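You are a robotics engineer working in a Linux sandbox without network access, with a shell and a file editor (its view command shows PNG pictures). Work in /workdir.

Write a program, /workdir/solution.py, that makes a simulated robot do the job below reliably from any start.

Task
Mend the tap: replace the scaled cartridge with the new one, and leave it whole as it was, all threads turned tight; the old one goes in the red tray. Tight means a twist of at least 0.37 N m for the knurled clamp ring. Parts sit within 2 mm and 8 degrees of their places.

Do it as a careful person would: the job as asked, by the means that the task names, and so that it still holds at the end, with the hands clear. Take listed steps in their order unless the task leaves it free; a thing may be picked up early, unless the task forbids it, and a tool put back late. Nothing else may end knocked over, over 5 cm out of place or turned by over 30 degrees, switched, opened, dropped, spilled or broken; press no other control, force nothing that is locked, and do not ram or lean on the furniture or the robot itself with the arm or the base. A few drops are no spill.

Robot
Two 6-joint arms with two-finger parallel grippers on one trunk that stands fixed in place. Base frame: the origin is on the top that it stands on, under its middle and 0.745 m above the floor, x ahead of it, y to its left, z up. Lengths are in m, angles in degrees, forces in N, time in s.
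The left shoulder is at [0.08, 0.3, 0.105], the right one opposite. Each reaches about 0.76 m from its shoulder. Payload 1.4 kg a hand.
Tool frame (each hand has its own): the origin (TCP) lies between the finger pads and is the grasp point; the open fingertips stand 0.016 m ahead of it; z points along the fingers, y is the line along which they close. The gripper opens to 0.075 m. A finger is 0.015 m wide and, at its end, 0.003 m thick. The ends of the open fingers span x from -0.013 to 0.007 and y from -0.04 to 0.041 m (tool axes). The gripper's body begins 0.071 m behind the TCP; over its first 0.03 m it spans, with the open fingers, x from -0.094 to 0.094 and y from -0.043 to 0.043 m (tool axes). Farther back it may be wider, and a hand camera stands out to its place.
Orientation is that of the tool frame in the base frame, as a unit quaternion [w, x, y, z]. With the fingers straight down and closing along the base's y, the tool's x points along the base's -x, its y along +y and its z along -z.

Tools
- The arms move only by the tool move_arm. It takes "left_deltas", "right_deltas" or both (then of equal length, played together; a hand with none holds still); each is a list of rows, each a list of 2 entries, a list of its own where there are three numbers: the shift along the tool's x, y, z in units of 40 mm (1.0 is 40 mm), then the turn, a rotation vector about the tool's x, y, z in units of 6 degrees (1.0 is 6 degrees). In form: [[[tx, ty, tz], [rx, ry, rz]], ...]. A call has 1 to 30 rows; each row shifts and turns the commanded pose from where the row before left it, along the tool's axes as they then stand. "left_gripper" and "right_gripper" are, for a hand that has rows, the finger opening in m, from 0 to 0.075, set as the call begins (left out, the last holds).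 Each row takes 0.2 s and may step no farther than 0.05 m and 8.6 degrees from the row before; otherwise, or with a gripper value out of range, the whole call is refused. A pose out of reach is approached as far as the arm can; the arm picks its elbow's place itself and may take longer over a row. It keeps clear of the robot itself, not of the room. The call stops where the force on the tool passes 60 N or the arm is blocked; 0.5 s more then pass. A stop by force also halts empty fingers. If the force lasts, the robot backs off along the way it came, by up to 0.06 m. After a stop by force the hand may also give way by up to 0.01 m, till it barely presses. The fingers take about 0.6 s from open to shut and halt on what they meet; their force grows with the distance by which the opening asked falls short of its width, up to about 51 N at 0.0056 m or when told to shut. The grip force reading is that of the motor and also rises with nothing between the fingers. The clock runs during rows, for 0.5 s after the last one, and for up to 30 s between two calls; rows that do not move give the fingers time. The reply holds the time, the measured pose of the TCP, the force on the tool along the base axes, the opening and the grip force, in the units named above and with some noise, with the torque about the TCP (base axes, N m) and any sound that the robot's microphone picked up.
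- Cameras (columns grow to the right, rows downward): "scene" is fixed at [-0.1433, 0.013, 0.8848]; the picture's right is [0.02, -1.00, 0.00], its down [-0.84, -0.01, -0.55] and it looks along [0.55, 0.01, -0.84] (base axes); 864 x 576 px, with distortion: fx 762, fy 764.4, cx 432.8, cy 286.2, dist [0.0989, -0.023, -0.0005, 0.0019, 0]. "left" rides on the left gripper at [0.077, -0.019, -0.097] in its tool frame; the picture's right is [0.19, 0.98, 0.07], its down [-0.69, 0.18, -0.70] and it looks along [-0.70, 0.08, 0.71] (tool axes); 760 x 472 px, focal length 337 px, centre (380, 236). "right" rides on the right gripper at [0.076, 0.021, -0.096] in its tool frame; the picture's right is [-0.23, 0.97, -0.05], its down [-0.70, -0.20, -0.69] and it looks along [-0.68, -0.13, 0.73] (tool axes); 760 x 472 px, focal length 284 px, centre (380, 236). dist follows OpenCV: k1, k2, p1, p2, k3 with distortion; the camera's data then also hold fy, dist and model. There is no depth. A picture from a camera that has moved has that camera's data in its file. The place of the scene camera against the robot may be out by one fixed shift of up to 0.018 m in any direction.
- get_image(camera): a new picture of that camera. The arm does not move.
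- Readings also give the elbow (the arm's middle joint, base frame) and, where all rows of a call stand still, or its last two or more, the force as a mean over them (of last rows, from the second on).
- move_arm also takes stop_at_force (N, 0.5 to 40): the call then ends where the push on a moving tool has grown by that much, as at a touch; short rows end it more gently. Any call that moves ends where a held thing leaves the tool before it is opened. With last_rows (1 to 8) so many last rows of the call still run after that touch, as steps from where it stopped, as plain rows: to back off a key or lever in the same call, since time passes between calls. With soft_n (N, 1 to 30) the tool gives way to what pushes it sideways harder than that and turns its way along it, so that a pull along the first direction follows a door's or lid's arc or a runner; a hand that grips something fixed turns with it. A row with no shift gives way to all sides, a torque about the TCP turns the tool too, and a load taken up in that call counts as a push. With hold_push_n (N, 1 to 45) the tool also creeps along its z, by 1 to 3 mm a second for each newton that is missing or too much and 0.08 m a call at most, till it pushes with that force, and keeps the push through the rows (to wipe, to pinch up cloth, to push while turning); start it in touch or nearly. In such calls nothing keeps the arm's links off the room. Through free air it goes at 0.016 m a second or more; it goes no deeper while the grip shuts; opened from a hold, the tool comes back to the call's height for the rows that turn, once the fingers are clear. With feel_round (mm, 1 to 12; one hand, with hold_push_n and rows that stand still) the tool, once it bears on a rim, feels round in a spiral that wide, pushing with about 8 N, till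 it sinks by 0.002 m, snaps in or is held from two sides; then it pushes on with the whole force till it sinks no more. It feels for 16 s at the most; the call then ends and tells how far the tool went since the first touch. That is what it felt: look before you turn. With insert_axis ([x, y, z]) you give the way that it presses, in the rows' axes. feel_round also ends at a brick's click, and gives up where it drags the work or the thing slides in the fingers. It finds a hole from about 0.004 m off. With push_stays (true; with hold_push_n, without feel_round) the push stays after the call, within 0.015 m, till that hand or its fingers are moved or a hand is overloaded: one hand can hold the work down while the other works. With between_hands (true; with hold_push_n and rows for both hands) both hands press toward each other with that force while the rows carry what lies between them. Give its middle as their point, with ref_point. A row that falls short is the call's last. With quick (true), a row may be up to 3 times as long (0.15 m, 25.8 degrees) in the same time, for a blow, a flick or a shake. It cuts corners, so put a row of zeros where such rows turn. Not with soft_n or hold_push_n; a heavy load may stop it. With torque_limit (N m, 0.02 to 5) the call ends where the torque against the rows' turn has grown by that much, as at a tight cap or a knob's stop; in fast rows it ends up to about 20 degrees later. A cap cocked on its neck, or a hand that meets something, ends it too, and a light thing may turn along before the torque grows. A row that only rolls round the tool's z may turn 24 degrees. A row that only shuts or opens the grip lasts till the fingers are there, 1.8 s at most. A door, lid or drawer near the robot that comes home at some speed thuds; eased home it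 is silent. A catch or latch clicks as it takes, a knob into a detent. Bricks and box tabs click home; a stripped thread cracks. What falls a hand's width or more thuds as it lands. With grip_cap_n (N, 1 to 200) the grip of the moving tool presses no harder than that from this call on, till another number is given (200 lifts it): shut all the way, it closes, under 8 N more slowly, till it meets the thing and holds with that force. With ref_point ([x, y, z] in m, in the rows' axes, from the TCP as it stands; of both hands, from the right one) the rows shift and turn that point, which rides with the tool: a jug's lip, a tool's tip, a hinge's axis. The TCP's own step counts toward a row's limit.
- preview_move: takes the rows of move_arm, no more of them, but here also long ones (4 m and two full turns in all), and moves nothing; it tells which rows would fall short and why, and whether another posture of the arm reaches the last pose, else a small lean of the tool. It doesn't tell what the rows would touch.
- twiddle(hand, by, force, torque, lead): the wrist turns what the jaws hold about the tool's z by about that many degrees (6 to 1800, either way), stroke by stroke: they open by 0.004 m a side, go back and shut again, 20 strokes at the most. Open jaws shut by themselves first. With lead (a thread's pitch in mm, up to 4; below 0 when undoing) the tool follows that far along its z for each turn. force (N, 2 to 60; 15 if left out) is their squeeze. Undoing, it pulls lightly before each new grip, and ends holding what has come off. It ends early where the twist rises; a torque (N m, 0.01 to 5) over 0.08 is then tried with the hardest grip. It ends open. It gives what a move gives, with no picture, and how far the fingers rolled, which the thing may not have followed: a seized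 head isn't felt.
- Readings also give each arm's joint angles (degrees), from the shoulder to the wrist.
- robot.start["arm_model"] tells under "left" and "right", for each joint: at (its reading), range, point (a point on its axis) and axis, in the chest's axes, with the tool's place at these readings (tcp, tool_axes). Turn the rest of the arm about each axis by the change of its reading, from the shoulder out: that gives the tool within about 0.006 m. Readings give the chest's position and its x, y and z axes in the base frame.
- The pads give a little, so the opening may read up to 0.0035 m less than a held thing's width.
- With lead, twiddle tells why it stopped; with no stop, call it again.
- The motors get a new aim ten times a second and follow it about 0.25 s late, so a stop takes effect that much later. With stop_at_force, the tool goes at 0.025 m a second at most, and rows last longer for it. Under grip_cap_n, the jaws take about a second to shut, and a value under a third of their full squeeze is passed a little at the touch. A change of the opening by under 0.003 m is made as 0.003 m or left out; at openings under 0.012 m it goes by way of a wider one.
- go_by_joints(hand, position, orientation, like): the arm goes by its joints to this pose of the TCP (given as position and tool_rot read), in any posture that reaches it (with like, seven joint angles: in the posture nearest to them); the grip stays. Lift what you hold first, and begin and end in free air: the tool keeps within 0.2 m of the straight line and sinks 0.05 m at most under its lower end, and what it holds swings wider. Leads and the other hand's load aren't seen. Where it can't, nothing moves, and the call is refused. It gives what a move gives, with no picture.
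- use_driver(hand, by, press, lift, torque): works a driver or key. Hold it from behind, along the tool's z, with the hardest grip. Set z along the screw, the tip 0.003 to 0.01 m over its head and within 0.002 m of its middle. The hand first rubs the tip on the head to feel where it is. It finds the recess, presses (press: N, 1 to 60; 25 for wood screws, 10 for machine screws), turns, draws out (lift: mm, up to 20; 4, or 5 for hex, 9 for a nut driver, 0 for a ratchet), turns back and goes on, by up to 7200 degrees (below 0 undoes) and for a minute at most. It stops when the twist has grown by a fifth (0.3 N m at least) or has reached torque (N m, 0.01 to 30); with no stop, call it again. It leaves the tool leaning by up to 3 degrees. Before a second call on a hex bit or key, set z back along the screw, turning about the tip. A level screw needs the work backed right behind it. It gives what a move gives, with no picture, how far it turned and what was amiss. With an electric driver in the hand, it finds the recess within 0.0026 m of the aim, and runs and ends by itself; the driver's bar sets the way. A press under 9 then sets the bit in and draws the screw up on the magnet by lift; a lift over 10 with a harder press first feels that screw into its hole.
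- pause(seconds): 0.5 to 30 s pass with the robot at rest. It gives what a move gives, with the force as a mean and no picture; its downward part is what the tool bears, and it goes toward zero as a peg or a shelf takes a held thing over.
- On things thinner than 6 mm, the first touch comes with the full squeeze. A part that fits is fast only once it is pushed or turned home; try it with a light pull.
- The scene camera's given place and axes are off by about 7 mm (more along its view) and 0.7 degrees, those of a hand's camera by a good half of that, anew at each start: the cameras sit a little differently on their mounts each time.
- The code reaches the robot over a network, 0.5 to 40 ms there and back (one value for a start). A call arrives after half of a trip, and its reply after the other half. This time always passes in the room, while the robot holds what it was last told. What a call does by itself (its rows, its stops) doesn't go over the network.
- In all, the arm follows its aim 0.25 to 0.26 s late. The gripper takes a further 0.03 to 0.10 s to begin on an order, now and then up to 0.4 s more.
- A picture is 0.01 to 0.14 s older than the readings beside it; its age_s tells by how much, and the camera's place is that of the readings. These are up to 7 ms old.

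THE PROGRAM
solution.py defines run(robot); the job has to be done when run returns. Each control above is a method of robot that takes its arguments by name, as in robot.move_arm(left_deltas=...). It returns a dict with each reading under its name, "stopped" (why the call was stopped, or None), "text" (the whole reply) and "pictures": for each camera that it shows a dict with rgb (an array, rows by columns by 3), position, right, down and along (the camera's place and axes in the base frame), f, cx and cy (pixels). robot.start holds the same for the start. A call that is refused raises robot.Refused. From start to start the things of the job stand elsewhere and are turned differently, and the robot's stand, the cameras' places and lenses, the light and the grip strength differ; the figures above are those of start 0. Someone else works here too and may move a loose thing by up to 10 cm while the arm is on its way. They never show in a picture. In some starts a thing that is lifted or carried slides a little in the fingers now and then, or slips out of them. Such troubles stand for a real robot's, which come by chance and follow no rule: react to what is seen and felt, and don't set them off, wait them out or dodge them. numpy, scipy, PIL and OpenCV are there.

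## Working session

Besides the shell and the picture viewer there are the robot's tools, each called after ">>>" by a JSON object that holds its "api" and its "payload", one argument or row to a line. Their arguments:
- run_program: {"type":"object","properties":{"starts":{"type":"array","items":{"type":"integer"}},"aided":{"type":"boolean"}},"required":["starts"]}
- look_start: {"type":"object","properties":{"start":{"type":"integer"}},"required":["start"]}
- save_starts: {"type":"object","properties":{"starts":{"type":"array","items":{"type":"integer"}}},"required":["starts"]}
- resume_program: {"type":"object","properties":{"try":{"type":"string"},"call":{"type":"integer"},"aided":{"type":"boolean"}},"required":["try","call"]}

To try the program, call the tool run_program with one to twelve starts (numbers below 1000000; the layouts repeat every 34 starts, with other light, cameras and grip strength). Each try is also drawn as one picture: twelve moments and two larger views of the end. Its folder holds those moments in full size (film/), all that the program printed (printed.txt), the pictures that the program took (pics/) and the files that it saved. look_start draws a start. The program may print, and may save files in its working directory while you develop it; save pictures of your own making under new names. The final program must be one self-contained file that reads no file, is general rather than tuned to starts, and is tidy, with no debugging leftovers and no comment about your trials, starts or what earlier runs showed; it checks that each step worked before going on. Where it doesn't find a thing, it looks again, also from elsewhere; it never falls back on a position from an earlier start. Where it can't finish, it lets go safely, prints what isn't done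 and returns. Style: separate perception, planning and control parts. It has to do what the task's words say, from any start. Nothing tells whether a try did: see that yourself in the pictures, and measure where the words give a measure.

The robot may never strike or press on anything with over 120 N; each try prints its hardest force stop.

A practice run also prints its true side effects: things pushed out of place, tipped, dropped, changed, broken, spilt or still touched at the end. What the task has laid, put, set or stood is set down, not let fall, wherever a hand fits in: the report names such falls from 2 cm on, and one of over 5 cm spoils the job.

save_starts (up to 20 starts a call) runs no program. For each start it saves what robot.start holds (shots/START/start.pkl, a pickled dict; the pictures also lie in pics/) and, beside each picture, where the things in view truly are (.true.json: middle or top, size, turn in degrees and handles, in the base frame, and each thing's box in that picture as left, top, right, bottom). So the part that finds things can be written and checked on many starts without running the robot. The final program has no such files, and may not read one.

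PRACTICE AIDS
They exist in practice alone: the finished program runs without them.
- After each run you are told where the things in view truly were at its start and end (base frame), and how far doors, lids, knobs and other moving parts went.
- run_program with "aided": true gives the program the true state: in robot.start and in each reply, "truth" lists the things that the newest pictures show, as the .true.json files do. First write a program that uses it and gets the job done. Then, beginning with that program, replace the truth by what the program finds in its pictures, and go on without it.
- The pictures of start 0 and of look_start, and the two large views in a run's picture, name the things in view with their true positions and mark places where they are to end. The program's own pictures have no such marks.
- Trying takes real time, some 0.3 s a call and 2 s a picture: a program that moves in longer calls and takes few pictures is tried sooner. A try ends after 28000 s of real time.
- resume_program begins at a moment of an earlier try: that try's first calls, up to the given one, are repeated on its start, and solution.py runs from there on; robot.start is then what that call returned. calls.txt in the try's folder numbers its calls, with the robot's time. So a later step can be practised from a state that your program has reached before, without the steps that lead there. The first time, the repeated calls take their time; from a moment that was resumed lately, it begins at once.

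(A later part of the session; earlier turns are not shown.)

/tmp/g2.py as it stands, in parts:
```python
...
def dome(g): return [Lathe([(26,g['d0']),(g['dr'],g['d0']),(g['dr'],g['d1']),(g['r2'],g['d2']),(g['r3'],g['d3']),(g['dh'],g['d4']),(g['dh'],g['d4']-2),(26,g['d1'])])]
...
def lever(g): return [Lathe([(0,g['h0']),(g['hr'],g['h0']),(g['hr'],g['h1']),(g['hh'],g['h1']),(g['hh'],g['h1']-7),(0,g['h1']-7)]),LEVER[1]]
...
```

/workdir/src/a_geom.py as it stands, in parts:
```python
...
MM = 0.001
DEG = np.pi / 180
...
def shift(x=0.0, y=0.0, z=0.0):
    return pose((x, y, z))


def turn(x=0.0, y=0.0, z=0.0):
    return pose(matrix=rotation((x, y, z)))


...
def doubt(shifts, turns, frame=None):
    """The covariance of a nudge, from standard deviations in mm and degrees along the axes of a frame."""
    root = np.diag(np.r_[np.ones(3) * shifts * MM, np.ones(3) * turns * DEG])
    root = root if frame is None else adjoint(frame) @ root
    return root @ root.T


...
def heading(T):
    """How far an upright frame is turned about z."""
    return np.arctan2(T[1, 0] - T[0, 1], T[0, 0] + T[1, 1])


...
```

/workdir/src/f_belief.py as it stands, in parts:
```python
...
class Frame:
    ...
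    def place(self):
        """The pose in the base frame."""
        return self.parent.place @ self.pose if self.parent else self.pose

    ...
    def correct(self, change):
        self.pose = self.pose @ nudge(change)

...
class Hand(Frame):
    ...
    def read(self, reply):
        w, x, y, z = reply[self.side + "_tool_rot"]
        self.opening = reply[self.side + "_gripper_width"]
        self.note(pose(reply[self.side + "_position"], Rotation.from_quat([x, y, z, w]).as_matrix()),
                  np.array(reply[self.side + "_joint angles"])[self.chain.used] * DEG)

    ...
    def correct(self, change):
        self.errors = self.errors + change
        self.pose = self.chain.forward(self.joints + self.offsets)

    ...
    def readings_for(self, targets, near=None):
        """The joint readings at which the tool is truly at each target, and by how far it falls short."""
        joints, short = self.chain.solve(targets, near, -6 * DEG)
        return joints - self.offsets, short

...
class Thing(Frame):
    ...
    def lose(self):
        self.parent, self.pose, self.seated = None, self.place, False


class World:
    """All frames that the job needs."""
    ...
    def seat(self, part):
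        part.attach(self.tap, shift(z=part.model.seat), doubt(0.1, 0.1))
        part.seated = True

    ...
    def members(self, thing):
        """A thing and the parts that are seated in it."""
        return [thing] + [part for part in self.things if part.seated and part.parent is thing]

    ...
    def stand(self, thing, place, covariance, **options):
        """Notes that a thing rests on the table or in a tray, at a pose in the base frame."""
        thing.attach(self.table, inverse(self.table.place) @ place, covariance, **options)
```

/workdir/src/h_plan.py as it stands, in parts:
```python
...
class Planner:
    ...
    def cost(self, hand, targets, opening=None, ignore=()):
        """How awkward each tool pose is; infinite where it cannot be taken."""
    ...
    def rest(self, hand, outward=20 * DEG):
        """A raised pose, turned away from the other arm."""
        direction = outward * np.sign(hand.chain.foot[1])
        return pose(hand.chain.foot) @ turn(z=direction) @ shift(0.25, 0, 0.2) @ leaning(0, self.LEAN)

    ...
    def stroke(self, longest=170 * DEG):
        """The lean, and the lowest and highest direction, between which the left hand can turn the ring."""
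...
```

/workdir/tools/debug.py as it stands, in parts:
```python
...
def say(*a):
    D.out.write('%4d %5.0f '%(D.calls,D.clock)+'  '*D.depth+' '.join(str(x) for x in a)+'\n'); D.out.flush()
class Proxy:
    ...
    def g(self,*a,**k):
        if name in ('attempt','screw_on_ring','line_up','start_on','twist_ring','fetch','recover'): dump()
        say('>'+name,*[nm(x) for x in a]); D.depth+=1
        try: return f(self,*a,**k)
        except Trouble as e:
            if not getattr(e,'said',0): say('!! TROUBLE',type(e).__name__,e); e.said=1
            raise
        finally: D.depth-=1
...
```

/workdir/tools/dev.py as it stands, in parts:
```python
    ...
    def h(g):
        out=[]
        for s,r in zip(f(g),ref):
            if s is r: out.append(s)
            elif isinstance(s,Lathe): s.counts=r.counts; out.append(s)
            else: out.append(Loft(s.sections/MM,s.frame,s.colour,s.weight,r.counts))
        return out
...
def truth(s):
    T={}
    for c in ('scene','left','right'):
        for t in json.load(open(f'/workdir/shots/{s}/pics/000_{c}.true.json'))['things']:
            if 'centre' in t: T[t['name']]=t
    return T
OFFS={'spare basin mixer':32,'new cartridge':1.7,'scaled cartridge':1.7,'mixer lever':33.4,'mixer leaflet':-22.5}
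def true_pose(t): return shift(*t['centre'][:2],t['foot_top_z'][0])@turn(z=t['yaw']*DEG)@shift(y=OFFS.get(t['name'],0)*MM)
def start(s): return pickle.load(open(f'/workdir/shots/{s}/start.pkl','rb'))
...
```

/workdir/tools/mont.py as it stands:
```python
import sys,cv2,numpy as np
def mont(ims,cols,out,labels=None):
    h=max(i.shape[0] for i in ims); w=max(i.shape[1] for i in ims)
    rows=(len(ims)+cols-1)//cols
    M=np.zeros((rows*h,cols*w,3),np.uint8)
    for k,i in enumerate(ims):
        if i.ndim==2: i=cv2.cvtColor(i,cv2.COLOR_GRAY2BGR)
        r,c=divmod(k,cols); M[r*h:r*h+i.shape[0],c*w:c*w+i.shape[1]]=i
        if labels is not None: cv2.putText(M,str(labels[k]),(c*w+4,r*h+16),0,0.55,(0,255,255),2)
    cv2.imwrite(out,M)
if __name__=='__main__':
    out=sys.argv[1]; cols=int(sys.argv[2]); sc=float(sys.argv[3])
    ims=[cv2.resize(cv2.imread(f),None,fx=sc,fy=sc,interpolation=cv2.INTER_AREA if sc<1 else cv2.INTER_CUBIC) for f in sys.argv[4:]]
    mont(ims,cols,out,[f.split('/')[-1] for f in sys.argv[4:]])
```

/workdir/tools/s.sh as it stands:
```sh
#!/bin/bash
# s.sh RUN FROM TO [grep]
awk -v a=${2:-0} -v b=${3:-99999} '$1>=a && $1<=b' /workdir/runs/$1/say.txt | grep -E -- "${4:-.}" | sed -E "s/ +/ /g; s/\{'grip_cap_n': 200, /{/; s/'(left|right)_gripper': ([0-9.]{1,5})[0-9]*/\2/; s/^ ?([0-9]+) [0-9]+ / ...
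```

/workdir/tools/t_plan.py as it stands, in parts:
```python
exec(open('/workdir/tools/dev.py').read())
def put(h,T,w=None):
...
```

>>> {"api": "run_program", "payload": {
  "starts": [1,6,8,11,12,14,15,21],
  "aided": true
}}

```text
start 1: the program ran to its end; ended at 699 s after 504 calls; force stops 0; side effects: none; picture: runs/025_start1/film.png
truly, at the start (base frame, m): spare basin mixer middle [0.229, 0.077, 0.053], turned -103.0 degrees; new cartridge middle [0.17, 0.27, 0.031], turned 84.0 degrees; dome cover middle [0.26, 0.07, 0.113], turned -103.0 degrees; mixer lever middle [0.228, 0.078, 0.15], turned -103.0 degrees; lever plug middle [0.26, 0.07, 0.16], turned -103.0 degrees; mixer leaflet middle [0.527, 0.263, 0.125], turned -92.0 degrees; grey spares tray middle [0.267, 0.294, -0.001], turned -94.0 degrees; orange t-shirt middle [0.524, -0.137, 0.015], its own corners (two of the hem, then the upper outer ends) [[0.573, -0.112, -0.004], [0.52, -0.143, -0.006], [0.489, -0.077, -0.006], [0.572, -0.25, -0.006]], the middle of its top edge [0.48, -0.174, -0.005], 22% lying open; red tray middle [0.276, -0.106, 0.007], turned -90.0 degrees
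truly, at the end (base frame, m): spare basin mixer middle [0.215, 0.104, 0.053], turned -126.0 degrees; dome cover middle [0.241, 0.085, 0.113], turned -115.0 degrees; mixer lever middle [0.214, 0.104, 0.15], turned -125.0 degrees; lever plug middle [0.241, 0.085, 0.16], turned -125.0 degrees; scaled cartridge middle [0.264, -0.125, 0.031], turned -159.0 degrees; red tray top [0.276, -0.106, -0.003], turned -90.0 degrees; grey spares tray middle [0.267, 0.294, -0.001], turned -94.0 degrees; mixer leaflet middle [0.527, 0.263, 0.125], turned -92.0 degrees; red tray middle [0.276, -0.106, 0.007], turned -90.0 degrees; orange t-shirt middle [0.524, -0.137, 0.015], its own corners (two of the hem, then the upper outer ends) [[0.573, -0.112, -0.004], [0.52, -0.143, -0.006], [0.489, -0.077, -0.006], [0.572, -0.25, -0.006]], the middle of its top edge [0.48, -0.174, -0.005], 22% lying open
Trouble: a pose was out of reach
Trouble: a pose was out of reach
Trouble: the dome does not sit in its place
Trouble: the lever slipped out of the fingers
The tap is mended.

start 6: the program ran to its end; ended at 589 s after 406 calls; force stops 0; side effects: none; picture: runs/025_start6/film.png
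truly, at the start (base frame, m): spare basin mixer middle [0.179, 0.116, 0.057], turned -76.0 degrees; new cartridge middle [0.247, 0.303, 0.035], turned 134.0 degrees; dome cover middle [0.21, 0.124, 0.117], turned -76.0 degrees; mixer lever middle [0.178, 0.116, 0.154], turned -76.0 degrees; lever plug middle [0.21, 0.124, 0.163], turned -76.0 degrees; red tray top [0.296, -0.058, 0.001], turned -101.0 degrees; grey spares tray middle [0.31, 0.339, 0.003], turned -88.0 degrees; mixer leaflet middle [0.556, 0.257, 0.129], turned -94.0 degrees; orange t-shirt middle [0.522, -0.073, 0.018], its own corners (two of the hem, then the upper outer ends) [[0.573, -0.051, 0.0], [0.518, -0.079, -0.002], [0.491, -0.011, -0.002], [0.563, -0.189, -0.002]], the middle of its top edge [0.476, -0.107, -0.002], 22% lying open; red tray middle [0.296, -0.058, 0.011], turned -101.0 degrees
truly, at the end (base frame, m): spare basin mixer middle [0.179, 0.116, 0.057], turned -75.0 degrees; dome cover middle [0.21, 0.125, 0.117], turned -74.0 degrees; mixer lever middle [0.178, 0.116, 0.154], turned -74.0 degrees; lever plug middle [0.21, 0.125, 0.163], turned -74.0 degrees; scaled cartridge middle [0.294, -0.068, 0.035], turned -60.0 degrees; red tray top [0.296, -0.058, 0.001], turned -101.0 degrees; grey spares tray middle [0.31, 0.339, 0.003], turned -88.0 degrees; mixer leaflet middle [0.556, 0.257, 0.129], turned -94.0 degrees; red tray middle [0.296, -0.058, 0.011], turned -101.0 degrees; orange t-shirt middle [0.522, -0.073, 0.018], its own corners (two of the hem, then the upper outer ends) [[0.573, -0.051, 0.0], [0.518, -0.079, -0.002], [0.491, -0.011, -0.002], [0.563, -0.189, -0.002]], the middle of its top edge [0.476, -0.107, -0.002], 22% lying open
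The tap is mended.

start 8: the program ran to its end; ended at 292 s after 196 calls; force stops 0; side effects: none; picture: runs/025_start8/film.png
truly, at the start (base frame, m): spare basin mixer middle [0.371, 0.102, 0.052], turned -68.0 degrees; new cartridge middle [0.234, 0.296, 0.03], turned -72.0 degrees; dome cover middle [0.4, 0.114, 0.113], turned -68.0 degrees; mixer lever middle [0.369, 0.101, 0.149], turned -68.0 degrees; lever plug middle [0.4, 0.114, 0.159], turned -68.0 degrees; red tray top [0.37, -0.106, -0.004], turned -138.0 degrees; grey spares tray middle [0.329, 0.328, -0.002], turned -90.0 degrees; mixer leaflet middle [0.593, 0.217, 0.125], turned -85.0 degrees; red tray middle [0.37, -0.106, 0.006], turned -138.0 degrees; orange t-shirt middle [0.599, -0.097, 0.014], its own corners (two of the hem, then the upper outer ends) [[0.647, -0.07, -0.005], [0.595, -0.103, -0.006], [0.561, -0.038, -0.007], [0.652, -0.208, -0.006]], the middle of its top edge [0.556, -0.136, -0.006], 22% lying open
truly, at the end (base frame, m): spare basin mixer middle [0.372, 0.103, 0.052], turned -68.0 degrees; new cartridge middle [0.234, 0.296, 0.03], turned -72.0 degrees; knurled clamp ring middle [0.379, 0.268, 0.016], turned -44.0 degrees; dome cover middle [0.184, 0.032, 0.009], turned -101.0 degrees; mixer lever middle [0.333, 0.271, 0.013], turned -40.0 degrees; lever plug middle [0.355, 0.297, 0.023], turned -40.0 degrees; scaled cartridge middle [0.4, 0.114, 0.112], turned -68.0 degrees; red tray top [0.37, -0.106, -0.004], turned -138.0 degrees; grey spares tray middle [0.329, 0.328, -0.002], turned -90.0 degrees; red tray middle [0.37, -0.106, 0.006], turned -138.0 degrees; mixer leaflet middle [0.593, 0.217, 0.125], turned -85.0 degrees
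Trouble: the clamp ring slipped out of the fingers
Trouble: the clamp ring cannot be found
Trouble: the clamp ring cannot be found
Trouble: the clamp ring cannot be found
Trouble: the clamp ring cannot be found
Stopped: the clamp ring cannot be found
Not done: unscrew the clamp ring; move the old cartridge to the red tray; fit the new cartridge; screw the clamp ring tight; put on the dome; put on the lever

start 11: the program ran to its end; ended at 673 s after 479 calls; force stops 0; side effects: none; picture: runs/025_start11/film.png
truly, at the start (base frame, m): spare basin mixer middle [0.19, 0.005, 0.055], turned -95.0 degrees; new cartridge middle [0.219, 0.167, 0.033], turned -89.0 degrees; dome cover middle [0.222, 0.002, 0.116], turned -95.0 degrees; mixer lever middle [0.188, 0.005, 0.152], turned -95.0 degrees; lever plug middle [0.222, 0.002, 0.162], turned -95.0 degrees; mixer leaflet middle [0.533, 0.196, 0.128], turned -86.0 degrees; grey spares tray middle [0.284, 0.206, 0.001], turned -90.0 degrees; red tray middle [0.301, -0.161, 0.009], turned -65.0 degrees; orange t-shirt middle [0.524, -0.168, 0.017], its own corners (two of the hem, then the upper outer ends) [[0.573, -0.143, -0.002], [0.52, -0.174, -0.003], [0.488, -0.108, -0.004], [0.572, -0.281, -0.003]], the middle of its top edge [0.48, -0.205, -0.003], 22% lying open
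truly, at the end (base frame, m): spare basin mixer middle [0.186, 0.023, 0.055], turned -108.0 degrees; dome cover middle [0.217, 0.014, 0.116], turned -107.0 degrees; mixer lever middle [0.185, 0.023, 0.152], turned -107.0 degrees; lever plug middle [0.217, 0.014, 0.162], turned -107.0 degrees; scaled cartridge middle [0.324, -0.139, 0.033], turned -39.0 degrees; red tray top [0.301, -0.161, -0.001], turned -65.0 degrees; grey spares tray middle [0.284, 0.206, 0.001], turned -90.0 degrees; red tray middle [0.301, -0.161, 0.009], turned -65.0 degrees; mixer leaflet middle [0.533, 0.196, 0.128], turned -86.0 degrees; orange t-shirt middle [0.524, -0.168, 0.017], its own corners (two of the hem, then the upper outer ends) [[0.573, -0.143, -0.002], [0.52, -0.174, -0.003], [0.488, -0.108, -0.004], [0.572, -0.281, -0.003]], the middle of its top edge [0.48, -0.205, -0.003], 22% lying open
Trouble: the new cartridge does not sit in its place
The tap is mended.

start 12: the program ran to its end; ended at 681 s after 447 calls; force stops 0; side effects: none; picture: runs/025_start12/film.png
truly, at the start (base frame, m): spare basin mixer middle [0.276, 0.122, 0.058], turned -62.0 degrees; new cartridge middle [0.29, 0.304, 0.036], turned -89.0 degrees; dome cover middle [0.305, 0.137, 0.119], turned -62.0 degrees; mixer lever middle [0.275, 0.122, 0.155], turned -62.0 degrees; lever plug middle [0.305, 0.137, 0.165], turned -62.0 degrees; scaled cartridge middle [0.303, 0.137, 0.118], turned -62.0 degrees; grey spares tray middle [0.359, 0.335, 0.004], turned -101.0 degrees; mixer leaflet middle [0.597, 0.242, 0.131], turned -96.0 degrees; red tray middle [0.344, -0.085, 0.012], turned -88.0 degrees; orange t-shirt middle [0.566, -0.106, 0.02], its own corners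 (two of the hem, then the upper outer ends) [[0.618, -0.088, 0.001], [0.561, -0.111, 0.0], [0.54, -0.041, -0.001], [0.598, -0.224, 0.0]], the middle of its top edge [0.517, -0.136, 0.0], 22% lying open
truly, at the end (base frame, m): spare basin mixer middle [0.276, 0.123, 0.058], turned -62.0 degrees; new cartridge middle [0.303, 0.137, 0.118], turned -63.0 degrees; knurled clamp ring middle [0.304, 0.138, 0.116], turned -62.0 degrees; dome cover middle [0.304, 0.138, 0.119], turned -63.0 degrees; mixer lever middle [0.476, 0.182, 0.013], turned -128.0 degrees; lever plug middle [0.448, 0.162, 0.017], turned -120.0 degrees; scaled cartridge middle [0.343, -0.084, 0.036], turned -59.0 degrees; red tray top [0.344, -0.085, 0.002], turned -88.0 degrees; grey spares tray middle [0.359, 0.335, 0.004], turned -101.0 degrees; mixer leaflet middle [0.598, 0.242, 0.131], turned -96.0 degrees; red tray middle [0.344, -0.085, 0.012], turned -88.0 degrees; orange t-shirt middle [0.566, -0.106, 0.02], its own corners (two of the hem, then the upper outer ends) [[0.618, -0.088, 0.001], [0.561, -0.111, 0.0], [0.54, -0.041, -0.001], [0.598, -0.224, 0.0]], the middle of its top edge [0.517, -0.136, 0.0], 22% lying open
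Trouble: the lever slipped out of the fingers
Trouble: the lever is not where it was
Trouble: the lever cannot be found
Trouble: the lever is not where it was
Trouble: the lever is not where it was
Trouble: the lever cannot be found
Stopped: the lever cannot be found
Not done: put on the lever

start 14: the program ran to its end; ended at 908 s after 617 calls; force stops 1, the hardest at 60 N; side effects: none; picture: runs/025_start14/film.png
truly, at the start (base frame, m): spare basin mixer middle [0.308, 0.1, 0.052], turned -88.0 degrees; new cartridge middle [0.17, 0.32, 0.03], turned 154.0 degrees; dome cover middle [0.34, 0.101, 0.112], turned -88.0 degrees; mixer lever middle [0.307, 0.1, 0.149], turned -88.0 degrees; lever plug middle [0.34, 0.101, 0.158], turned -88.0 degrees; red tray top [0.357, -0.066, -0.004], turned -80.0 degrees; mixer leaflet middle [0.535, 0.294, 0.124], turned -83.0 degrees; grey spares tray middle [0.261, 0.355, -0.002], turned -85.0 degrees; red tray middle [0.357, -0.066, 0.006], turned -80.0 degrees; orange t-shirt middle [0.563, -0.073, 0.013], its own corners (two of the hem, then the upper outer ends) [[0.611, -0.045, -0.005], [0.56, -0.079, -0.007], [0.525, -0.014, -0.007], [0.617, -0.183, -0.007]], the middle of its top edge [0.521, -0.112, -0.007], 22% lying open
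truly, at the end (base frame, m): spare basin mixer middle [0.291, 0.111, 0.052], turned -118.0 degrees; dome cover middle [0.32, 0.096, 0.112], turned -117.0 degrees; mixer lever middle [0.29, 0.112, 0.149], turned -118.0 degrees; lever plug middle [0.32, 0.096, 0.158], turned -118.0 degrees; scaled cartridge middle [0.337, -0.091, 0.03], turned -140.0 degrees; grey spares tray middle [0.261, 0.356, -0.002], turned -85.0 degrees; mixer leaflet middle [0.535, 0.294, 0.124], turned -83.0 degrees; red tray middle [0.357, -0.07, 0.006], turned -80.0 degrees; orange t-shirt middle [0.563, -0.073, 0.013], its own corners (two of the hem, then the upper outer ends) [[0.611, -0.045, -0.005], [0.56, -0.079, -0.007], [0.525, -0.014, -0.007], [0.617, -0.183, -0.007]], the middle of its top edge [0.521, -0.112, -0.007], 22% lying open
Trouble: stopped in row 3 (right hand): the force on the tool passed its limit at 60 N (the readings are from after the stop); the commanded pose is now the measured one
The tap is mended.

start 15: the program ran to its end; ended at 590 s after 404 calls; force stops 0; side effects: none; picture: runs/025_start15/film.png
truly, at the start (base frame, m): spare basin mixer middle [0.362, 0.119, 0.052], turned -84.0 degrees; dome cover middle [0.394, 0.122, 0.113], turned -84.0 degrees; mixer lever middle [0.361, 0.118, 0.149], turned -84.0 degrees; lever plug middle [0.394, 0.122, 0.159], turned -84.0 degrees; red tray top [0.362, -0.107, -0.004], turned -46.0 degrees; grey spares tray middle [0.31, 0.38, -0.002], turned -85.0 degrees; mixer leaflet middle [0.573, 0.33, 0.125], turned -81.0 degrees; red tray middle [0.362, -0.107, 0.006], turned -46.0 degrees; orange t-shirt middle [0.605, -0.048, 0.014], its own corners (two of the hem, then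 the upper outer ends) [[0.652, -0.02, -0.005], [0.601, -0.055, -0.006], [0.566, 0.01, -0.007], [0.66, -0.158, -0.006]], the middle of its top edge [0.563, -0.088, -0.006], 22% lying open
truly, at the end (base frame, m): spare basin mixer middle [0.362, 0.121, 0.052], turned -83.0 degrees; dome cover middle [0.394, 0.124, 0.113], turned -81.0 degrees; mixer lever middle [0.361, 0.121, 0.149], turned -83.0 degrees; lever plug middle [0.394, 0.124, 0.159], turned -83.0 degrees; scaled cartridge middle [0.361, -0.104, 0.03], turned -141.0 degrees; red tray top [0.362, -0.107, -0.004], turned -46.0 degrees; grey spares tray middle [0.31, 0.38, -0.002], turned -85.0 degrees; mixer leaflet middle [0.573, 0.33, 0.125], turned -81.0 degrees; red tray middle [0.362, -0.107, 0.006], turned -46.0 degrees
The tap is mended.

start 21: the program ran to its end; ended at 301 s after 180 calls; force stops 0; side effects: none; picture: runs/025_start21/film.png
truly, at the start (base frame, m): spare basin mixer middle [0.182, 0.027, 0.057], turned -120.0 degrees; new cartridge middle [0.176, 0.214, 0.035], turned 131.0 degrees; dome cover middle [0.21, 0.011, 0.118], turned -120.0 degrees; mixer lever middle [0.181, 0.028, 0.154], turned -120.0 degrees; lever plug middle [0.21, 0.011, 0.164], turned -120.0 degrees; red tray middle [0.33, -0.201, 0.011], turned -89.0 degrees; grey spares tray middle [0.261, 0.25, 0.003], turned -84.0 degrees; orange t-shirt middle [0.53, -0.192, 0.019], its own corners (two of the hem, then the upper outer ends) [[0.581, -0.169, 0.0], [0.526, -0.198, -0.001], [0.498, -0.13, -0.002], [0.573, -0.307, -0.001]], the middle of its top edge [0.485, -0.226, -0.001], 22% lying open; mixer leaflet middle [0.541, 0.133, 0.13], turned -92.0 degrees
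truly, at the end (base frame, m): spare basin mixer middle [0.182, 0.027, 0.057], turned -120.0 degrees; new cartridge middle [0.176, 0.214, 0.035], turned 131.0 degrees; knurled clamp ring middle [0.285, 0.303, 0.009], turned -169.0 degrees; dome cover middle [0.345, 0.12, 0.014], turned -125.0 degrees; mixer lever middle [0.293, 0.21, 0.018], turned -60.0 degrees; lever plug middle [0.322, 0.226, 0.028], turned -60.0 degrees; scaled cartridge middle [0.256, 0.126, 0.031], turned -100.0 degrees; red tray top [0.33, -0.201, 0.001], turned -89.0 degrees; grey spares tray middle [0.261, 0.25, 0.003], turned -84.0 degrees; red tray middle [0.33, -0.201, 0.011], turned -89.0 degrees; orange t-shirt middle [0.53, -0.192, 0.019], its own corners (two of the hem, then the upper outer ends) [[0.581, -0.169, 0.0], [0.526, -0.198, -0.001], [0.498, -0.13, -0.002], [0.573, -0.307, -0.001]], the middle of its top edge [0.485, -0.226, -0.001], 22% lying open; mixer leaflet middle [0.541, 0.133, 0.13], turned -92.0 degrees
Trouble: the red tray is not where it was
Trouble: the red tray is not where it was
Trouble: the red tray is not where it was
Trouble: the red tray is not where it was
Trouble: the red tray is not where it was
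Stopped: the red tray is not where it was
Not done: move the old cartridge to the red tray; fit the new cartridge; screw the clamp ring tight; put on the dome; put on the lever
```

```bash
cd /workdir; W=120 tools/s.sh 025_start11 0 999 '>twist|!! TRO'; W=120 tools/s.sh 025_start14 0 999 '>twist|!! TRO'; W=120 tools/s.sh 025_start1 0 999 '>twist|!! TRO'; cat > tools/tw.sh <<'EOF'
#!/bin/bash
# twist_ring summary
awk '/>twist_ring/{on=1; printf "\n%s: ",$1; next} on&&/gripper/{on=0} on&&/\. move/{gsub(/ +/," "); gsub(/\.[0-9] /," "); gsub(/\.[0-9]\]/,"]"); sub(/.*\. move /,""); sub(/ w[0-9.]+ g[0-9]+ F /,""); sub(/ [0-9]+ \[/,"["); if($0~/^r/) sub(/ Tz.*/,""); printf "%s; ",$0}' /workdir/runs/$1/say.txt; echo
EOF
chmod +x tools/tw.sh; for s in 6 15 11; do tools/tw.sh 025_start$s; done
```

```text
210 !! TROUBLE Trouble the new cartridge does not sit in its place
349 >twist_ring 0.5811 0.4887 0 -1 0.62
297 >twist_ring 0.9195 0.2793 0 -1 0.62
316 !! TROUBLE Stopped stopped in row 3 (right hand): the force on the tool passed its limit at 60 N (the readings are f
465 >twist_ring 0.9702 0.4887 0 -1 0.62
154 !! TROUBLE Stopped a pose was out of reach
159 !! TROUBLE Stopped a pose was out of reach
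298 >twist_ring 0.9553 0.2793 0 -1 0.62
380 !! TROUBLE Trouble the dome does not sit in its place
446 !! TROUBLE Dropped the lever slipped out of the fingers

293: r[229 74 22][-3 -2 20]; l[209 129 128][1 -0 0] Tz0.19 ; r[246 80 23][-4 -2 20]; l[208 129 128][5 0 3] Tz0.31 ; r[247 80 23][-5 0 20]; l[207 130 128][7 -0 2] Tz0.34 ; r[247 80 23][-5 -1 21]; l[206 131 128][6 2 3] Tz0.34 ; r[247 80 23][-5 1 21]; l[206 131 128][5 3 1] Tz0.41 ; r[247 80 23][-4 -2 21]; l[206 131 128][6 3 -1] Tz0.64 ; l[209 130 128][-3 2 0] Tz0.12 ; r[242 79 20][3 3 22]; l[209 130 128][1 2 0] Tz0.01 ; 

270: r[390 73 19][-4 1 21]; l[390 122 121][0 -0 -0] Tz-0.04 ; r[389 73 18][-2 -0 21]; l[390 121 121][-1 -2 0] Tz0.14 ; r[391 74 19][-5 0 22]; l[389 121 122][4 -5 0] Tz0.37 ; r[409 71 20][-4 1 20]; l[388 121 121][6 -5 0] Tz0.61 ; r[444 63 21][-4 1 19]; l[387 121 121][7 -4 0] Tz0.59 ; r[444 62 20][-4 1 19]; l[386 122 121][6 -2 0] Tz0.65 ; l[390 121 121][-1 0 0] Tz0.05 ; r[434 66 18][2 -1 20]; l[391 122 122][1 -0 1] Tz0.02 ; 

349: r[207 -44 28][-4 -0 21]; l[223 11 127][3 -3 1] Tz0.18 ; r[210 -43 29][-4 2 20]; l[222 12 127][3 -2 2] Tz0.21 ; r[210 -45 28][-5 2 19]; l[222 12 127][4 -4 2] Tz0.45 ; r[230 -47 30][-6 0 20]; l[220 14 126][5 -1 -0] Tz0.45 ; r[232 -48 30][-5 -1 21]; l[220 14 126][6 -4 4] Tz0.51 ; r[238 -48 30][-5 4 17]; l[219 15 126][7 -3 4] Tz0.53 ; r[241 -50 28][-2 1 17]; l[218 16 126][6 1 1] Tz0.41 ; r[242 -49 30][-6 0 19]; l[219 16 126][4 -1 4] Tz0.57 ; r[246 -50 30][-5 2 18]; l[217 18 126][7 -4 3] Tz0.46 ; r[245 -51 28][-3 -2 20]; l[218 18 126][3 -1 3] Tz0.61 ; r[251 -50 30][-4 1 17]; l[215 20 126][6 -2 4] Tz0.49 ; r[249 -52 29][-1 4 15]; l[215 20 127][3 2 1] Tz0.46 ; r[249 -51 30][-4 1 20]; l[216 21 127][5 -3 5] Tz0.61 ; r[251 -52 29][-2 2 16]; l[215 22 126][6 -1 4] Tz0.52 ; r[251 -52 30][-4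 1 18]; l[215 22 126][5 0 4] Tz0.62 ; l[219 21 127][-1 2 -2] Tz0.16 ; r[234 -48 28][5 -1 19]; l[219 21 127][-3 2 -2] Tz0.13 ; 
```

```bash
cd /workdir && export OMP_NUM_THREADS=1 OPENBLAS_NUM_THREADS=1; cat > /tmp/k.py <<'EOF'
exec(open('/workdir/tools/dev.py').read())
def put(h,T,w=None):
    h.joints=h.readings_for(T)[0][0]; h.correct(np.zeros(12))
    if w is not None: h.opening=w
for s in range(34):
    W=World(start(s)); T=truth(s); P=Planner(W); L,R=W.hands
    W.table.pose=shift(z=T['spare basin mixer']['foot_top_z'][0])
    for th,n in ((W.tap,'spare basin mixer'),(W.grey_tray,'grey spares tray'),(W.red_tray,'red tray'),(W.leaflet,'mixer leaflet')):
        if n in T: W.stand(th,true_pose(T[n]),doubt(1,1))
    W.lever.lose(); W.dome.lose(); W.seat(W.new); W.stand(W.old,W.red_tray.place@shift(z=.004),doubt(1,1))
    put(L,P.rest(L))
    ch=np.array(list(itertools.product((70,85),range(40,91,10),range(-30,31,15),(0,180))))
    op=np.array([W.tap.place@shift(0,-20*MM,57.6*MM)@turn(z=-90*DEG)@turn(y=-14*DEG)@shift((d-20)*MM)@turn(x=(180-l)*DEG)@turn(y=k*DEG)@turn(z=r*DEG) for d,l,k,r in ch])
    c=P.cost(R,op,0.05,W.members(W.tap))+P.cost(R,op@shift(z=-0.045),0.05)+2*(ch[:,2]*DEG)**2
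    o=[]
    for roll in (0,180):
        res=[]
        for i in np.argsort(c+(ch[:,3]!=roll)*1e9-0.02*ch[:,1])[:3]:
            if not np.isfinite(c[i]) or ch[i,3]!=roll: break
            put(R,op[i],0.02)
            try: lean,a,b=P.stroke(); res.append('%s c%.1f st%d'%('/'.join(map(str,ch[i,:3])),c[i],(b-a)/DEG))
            except Trouble: res.append('none')
        o.append('; '.join(res[:2]))
    print(s,'%d'%(heading(W.tap.place)/DEG),' | '.join(o),flush=True)
EOF
python3 /tmp/k.py
```

```text
0 -125 85/70/0 c1.4 st24; 85/60/0 c1.3 st24 | 85/70/0 c0.6 st105; 70/70/0 c0.6 st125
1 -103 70/60/0 c1.4 st24; 85/50/0 c1.4 st25 | 70/60/0 c0.8 st35; 85/60/15 c1.0 st30
2 -115 85/70/0 c1.2 st29; 85/60/0 c1.1 st24 | 85/80/-15 c0.8 st169; 70/80/-15 c0.8 st169
3 -84 85/70/0 c0.6 st35; 85/60/0 c0.4 st24 | 85/80/-15 c1.0 st160; 70/80/-15 c1.1 st169
4 -133 85/60/0 c1.7 st24; 70/60/0 c1.9 st24 | 70/60/0 c0.5 st24; 70/50/0 c0.5 st24
5 -95 85/70/0 c1.1 st40; 85/60/0 c1.0 st24 | 70/70/0 c0.8 st140; 85/70/0 c0.8 st125
6 -76 70/60/0 c1.3 st30; 70/70/0 c1.6 st65 | 70/70/0 c1.2 st170; 85/70/15 c1.3 st170
7 -99 85/60/0 c0.8 st24; 85/70/0 c1.0 st29 | 85/70/0 c0.9 st115; 85/70/-15 c1.0 st169
8 -68 85/70/0 c0.1 st55; 85/60/0 c0.1 st29 | 70/80/-30 c1.7 st160; 85/80/-15 c1.8 st150
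9 -88 70/50/-15 c0.7 st24; 85/50/-15 c0.7 st25 | 85/60/-15 c1.2 st115; 70/60/-15 c1.3 st130
10 -91 85/70/0 c0.8 st54; 85/60/0 c0.7 st24 | 85/70/0 c1.1 st155; 70/70/0 c1.1 st165
11 -95 70/60/0 c1.2 st24; 85/60/0 c1.6 st30 | 70/60/0 c0.9 st49; 70/50/0 c1.0 st24
12 -62 85/70/0 c0.2 st60; 85/60/0 c0.1 st30 | 85/80/-15 c1.4 st169; 85/80/-30 c1.8 st169
13 -94 85/70/0 c0.9 st50; 85/60/0 c0.7 st29 | 85/80/-15 c0.9 st169; 70/80/-15 c0.9 st169
14 -88 85/60/0 c0.6 st24; 70/60/-15 c0.8 st39 | 85/70/-15 c1.1 st135; 85/80/-30 c1.5 st169
15 -84 85/60/0 c0.4 st24; 85/70/0 c0.7 st35 | 85/80/0 c1.1 st140; 70/80/0 c1.2 st140
16 -93 85/60/0 c0.9 st29; 85/70/0 c1.1 st55 | 85/60/0 c0.9 st140; 70/60/0 c0.9 st29
17 -59 85/60/0 c0.2 st25; 70/60/-15 c0.4 st40 | 85/70/-30 c2.0 st135; 70/70/-30 c2.0 st130
18 -70 85/60/0 c0.3 st29; 85/60/-15 c0.5 st40 | 85/70/-30 c2.0 st135; 70/70/-30 c2.0 st125
19 -101 70/70/15 c6.0 st30 | 85/60/30 c2.0 st29; 85/70/30 c3.5 st50
20 -128 70/50/0 c4.9 st24; none | none; none
21 -119  | none; 70/60/30 c4.5 st24
22 -89 85/60/0 c0.8 st24; 85/70/-15 c1.2 st144 | 70/70/0 c1.0 st140; 85/70/0 c1.2 st130
23 -92 85/70/0 c0.9 st59; 85/60/0 c0.8 st24 | 70/80/-15 c0.9 st170; 85/70/0 c0.9 st144
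24 -85 70/60/0 c1.1 st25; 85/60/0 c1.8 st24 | 70/60/0 c1.2 st49; 70/50/0 c1.2 st29
25 -139 85/70/0 c2.6 st35; none | 70/70/0 c0.6 st109; 85/60/0 c0.4 st94
26 -157 85/80/15 c5.8 st169; 70/80/15 c8.2 st169 | 85/40/0 c0.2 st25; none
27 -86 85/70/0 c0.7 st54; 85/60/0 c0.5 st24 | 85/70/-15 c1.1 st140; 85/70/0 c1.1 st155
28 -89 85/70/0 c0.9 st35; 85/60/0 c0.7 st24 | 85/70/0 c1.0 st130; 70/70/0 c1.0 st140
29 -94 70/70/0 c1.2 st60; 70/60/0 c1.3 st24 | 70/70/0 c0.9 st160; 85/70/15 c1.0 st170
30 -70 85/60/0 c0.2 st29; 85/70/0 c0.6 st59 | 85/70/-15 c1.5 st144; 70/70/-15 c1.5 st144
31 -104 85/70/0 c1.1 st24; 85/60/0 c0.9 st24 | 85/80/-15 c0.9 st170; 70/80/-15 c0.9 st170
32 -93 85/70/0 c1.0 st44; 85/60/0 c0.8 st24 | 85/70/0 c0.9 st135; 70/70/0 c0.9 st140
33 -95 85/70/0 c1.0 st54; 85/60/0 c0.8 st24 | 85/80/0 c0.8 st169; 70/80/0 c0.9 st165
```

```bash
cd /workdir && wc -l src/*.py && ls tools runs | head -120
```

```text
   126 src/a_geom.py
   165 src/b_shapes.py
   256 src/c_fit.py
   114 src/d_models.py
    98 src/e_arm.py
   210 src/f_belief.py
   162 src/g_eyes.py
   254 src/h_plan.py
   180 src/i_control.py
   565 src/j_job.py
  2130 total
runs:
003_start0
004_start0
005_start1
005_start10
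005_start13
005_start3
005_start4
005_start7
006_start0
007_start0
008_start0
009_start0
010_start0
011_start0
012_start0
013_start0
014_start0
015_start0
016_start0
016_start13
016_start3
016_start7
017_start0
017_start2
017_start3
017_start4
018_start0
018_start2
018_start3
018_start5
019_start0
019_start2
019_start3
019_start5
020_start10
020_start2
020_start3
020_start9
021_start2
022_start3
023_start1
023_start3
023_start6
023_start7
024_start3
025_start1
025_start11
025_start12
025_start14
025_start15
025_start21
025_start6
025_start8

tools:
calset.py
debug.py
dev.py
ed.py
kin.py
last.py
mont.py
s.sh
short.sh
snap.py
t_find.py
t_leaf.py
t_plan.py
tw.sh
x2.py
xlib.py
zoom.py
```

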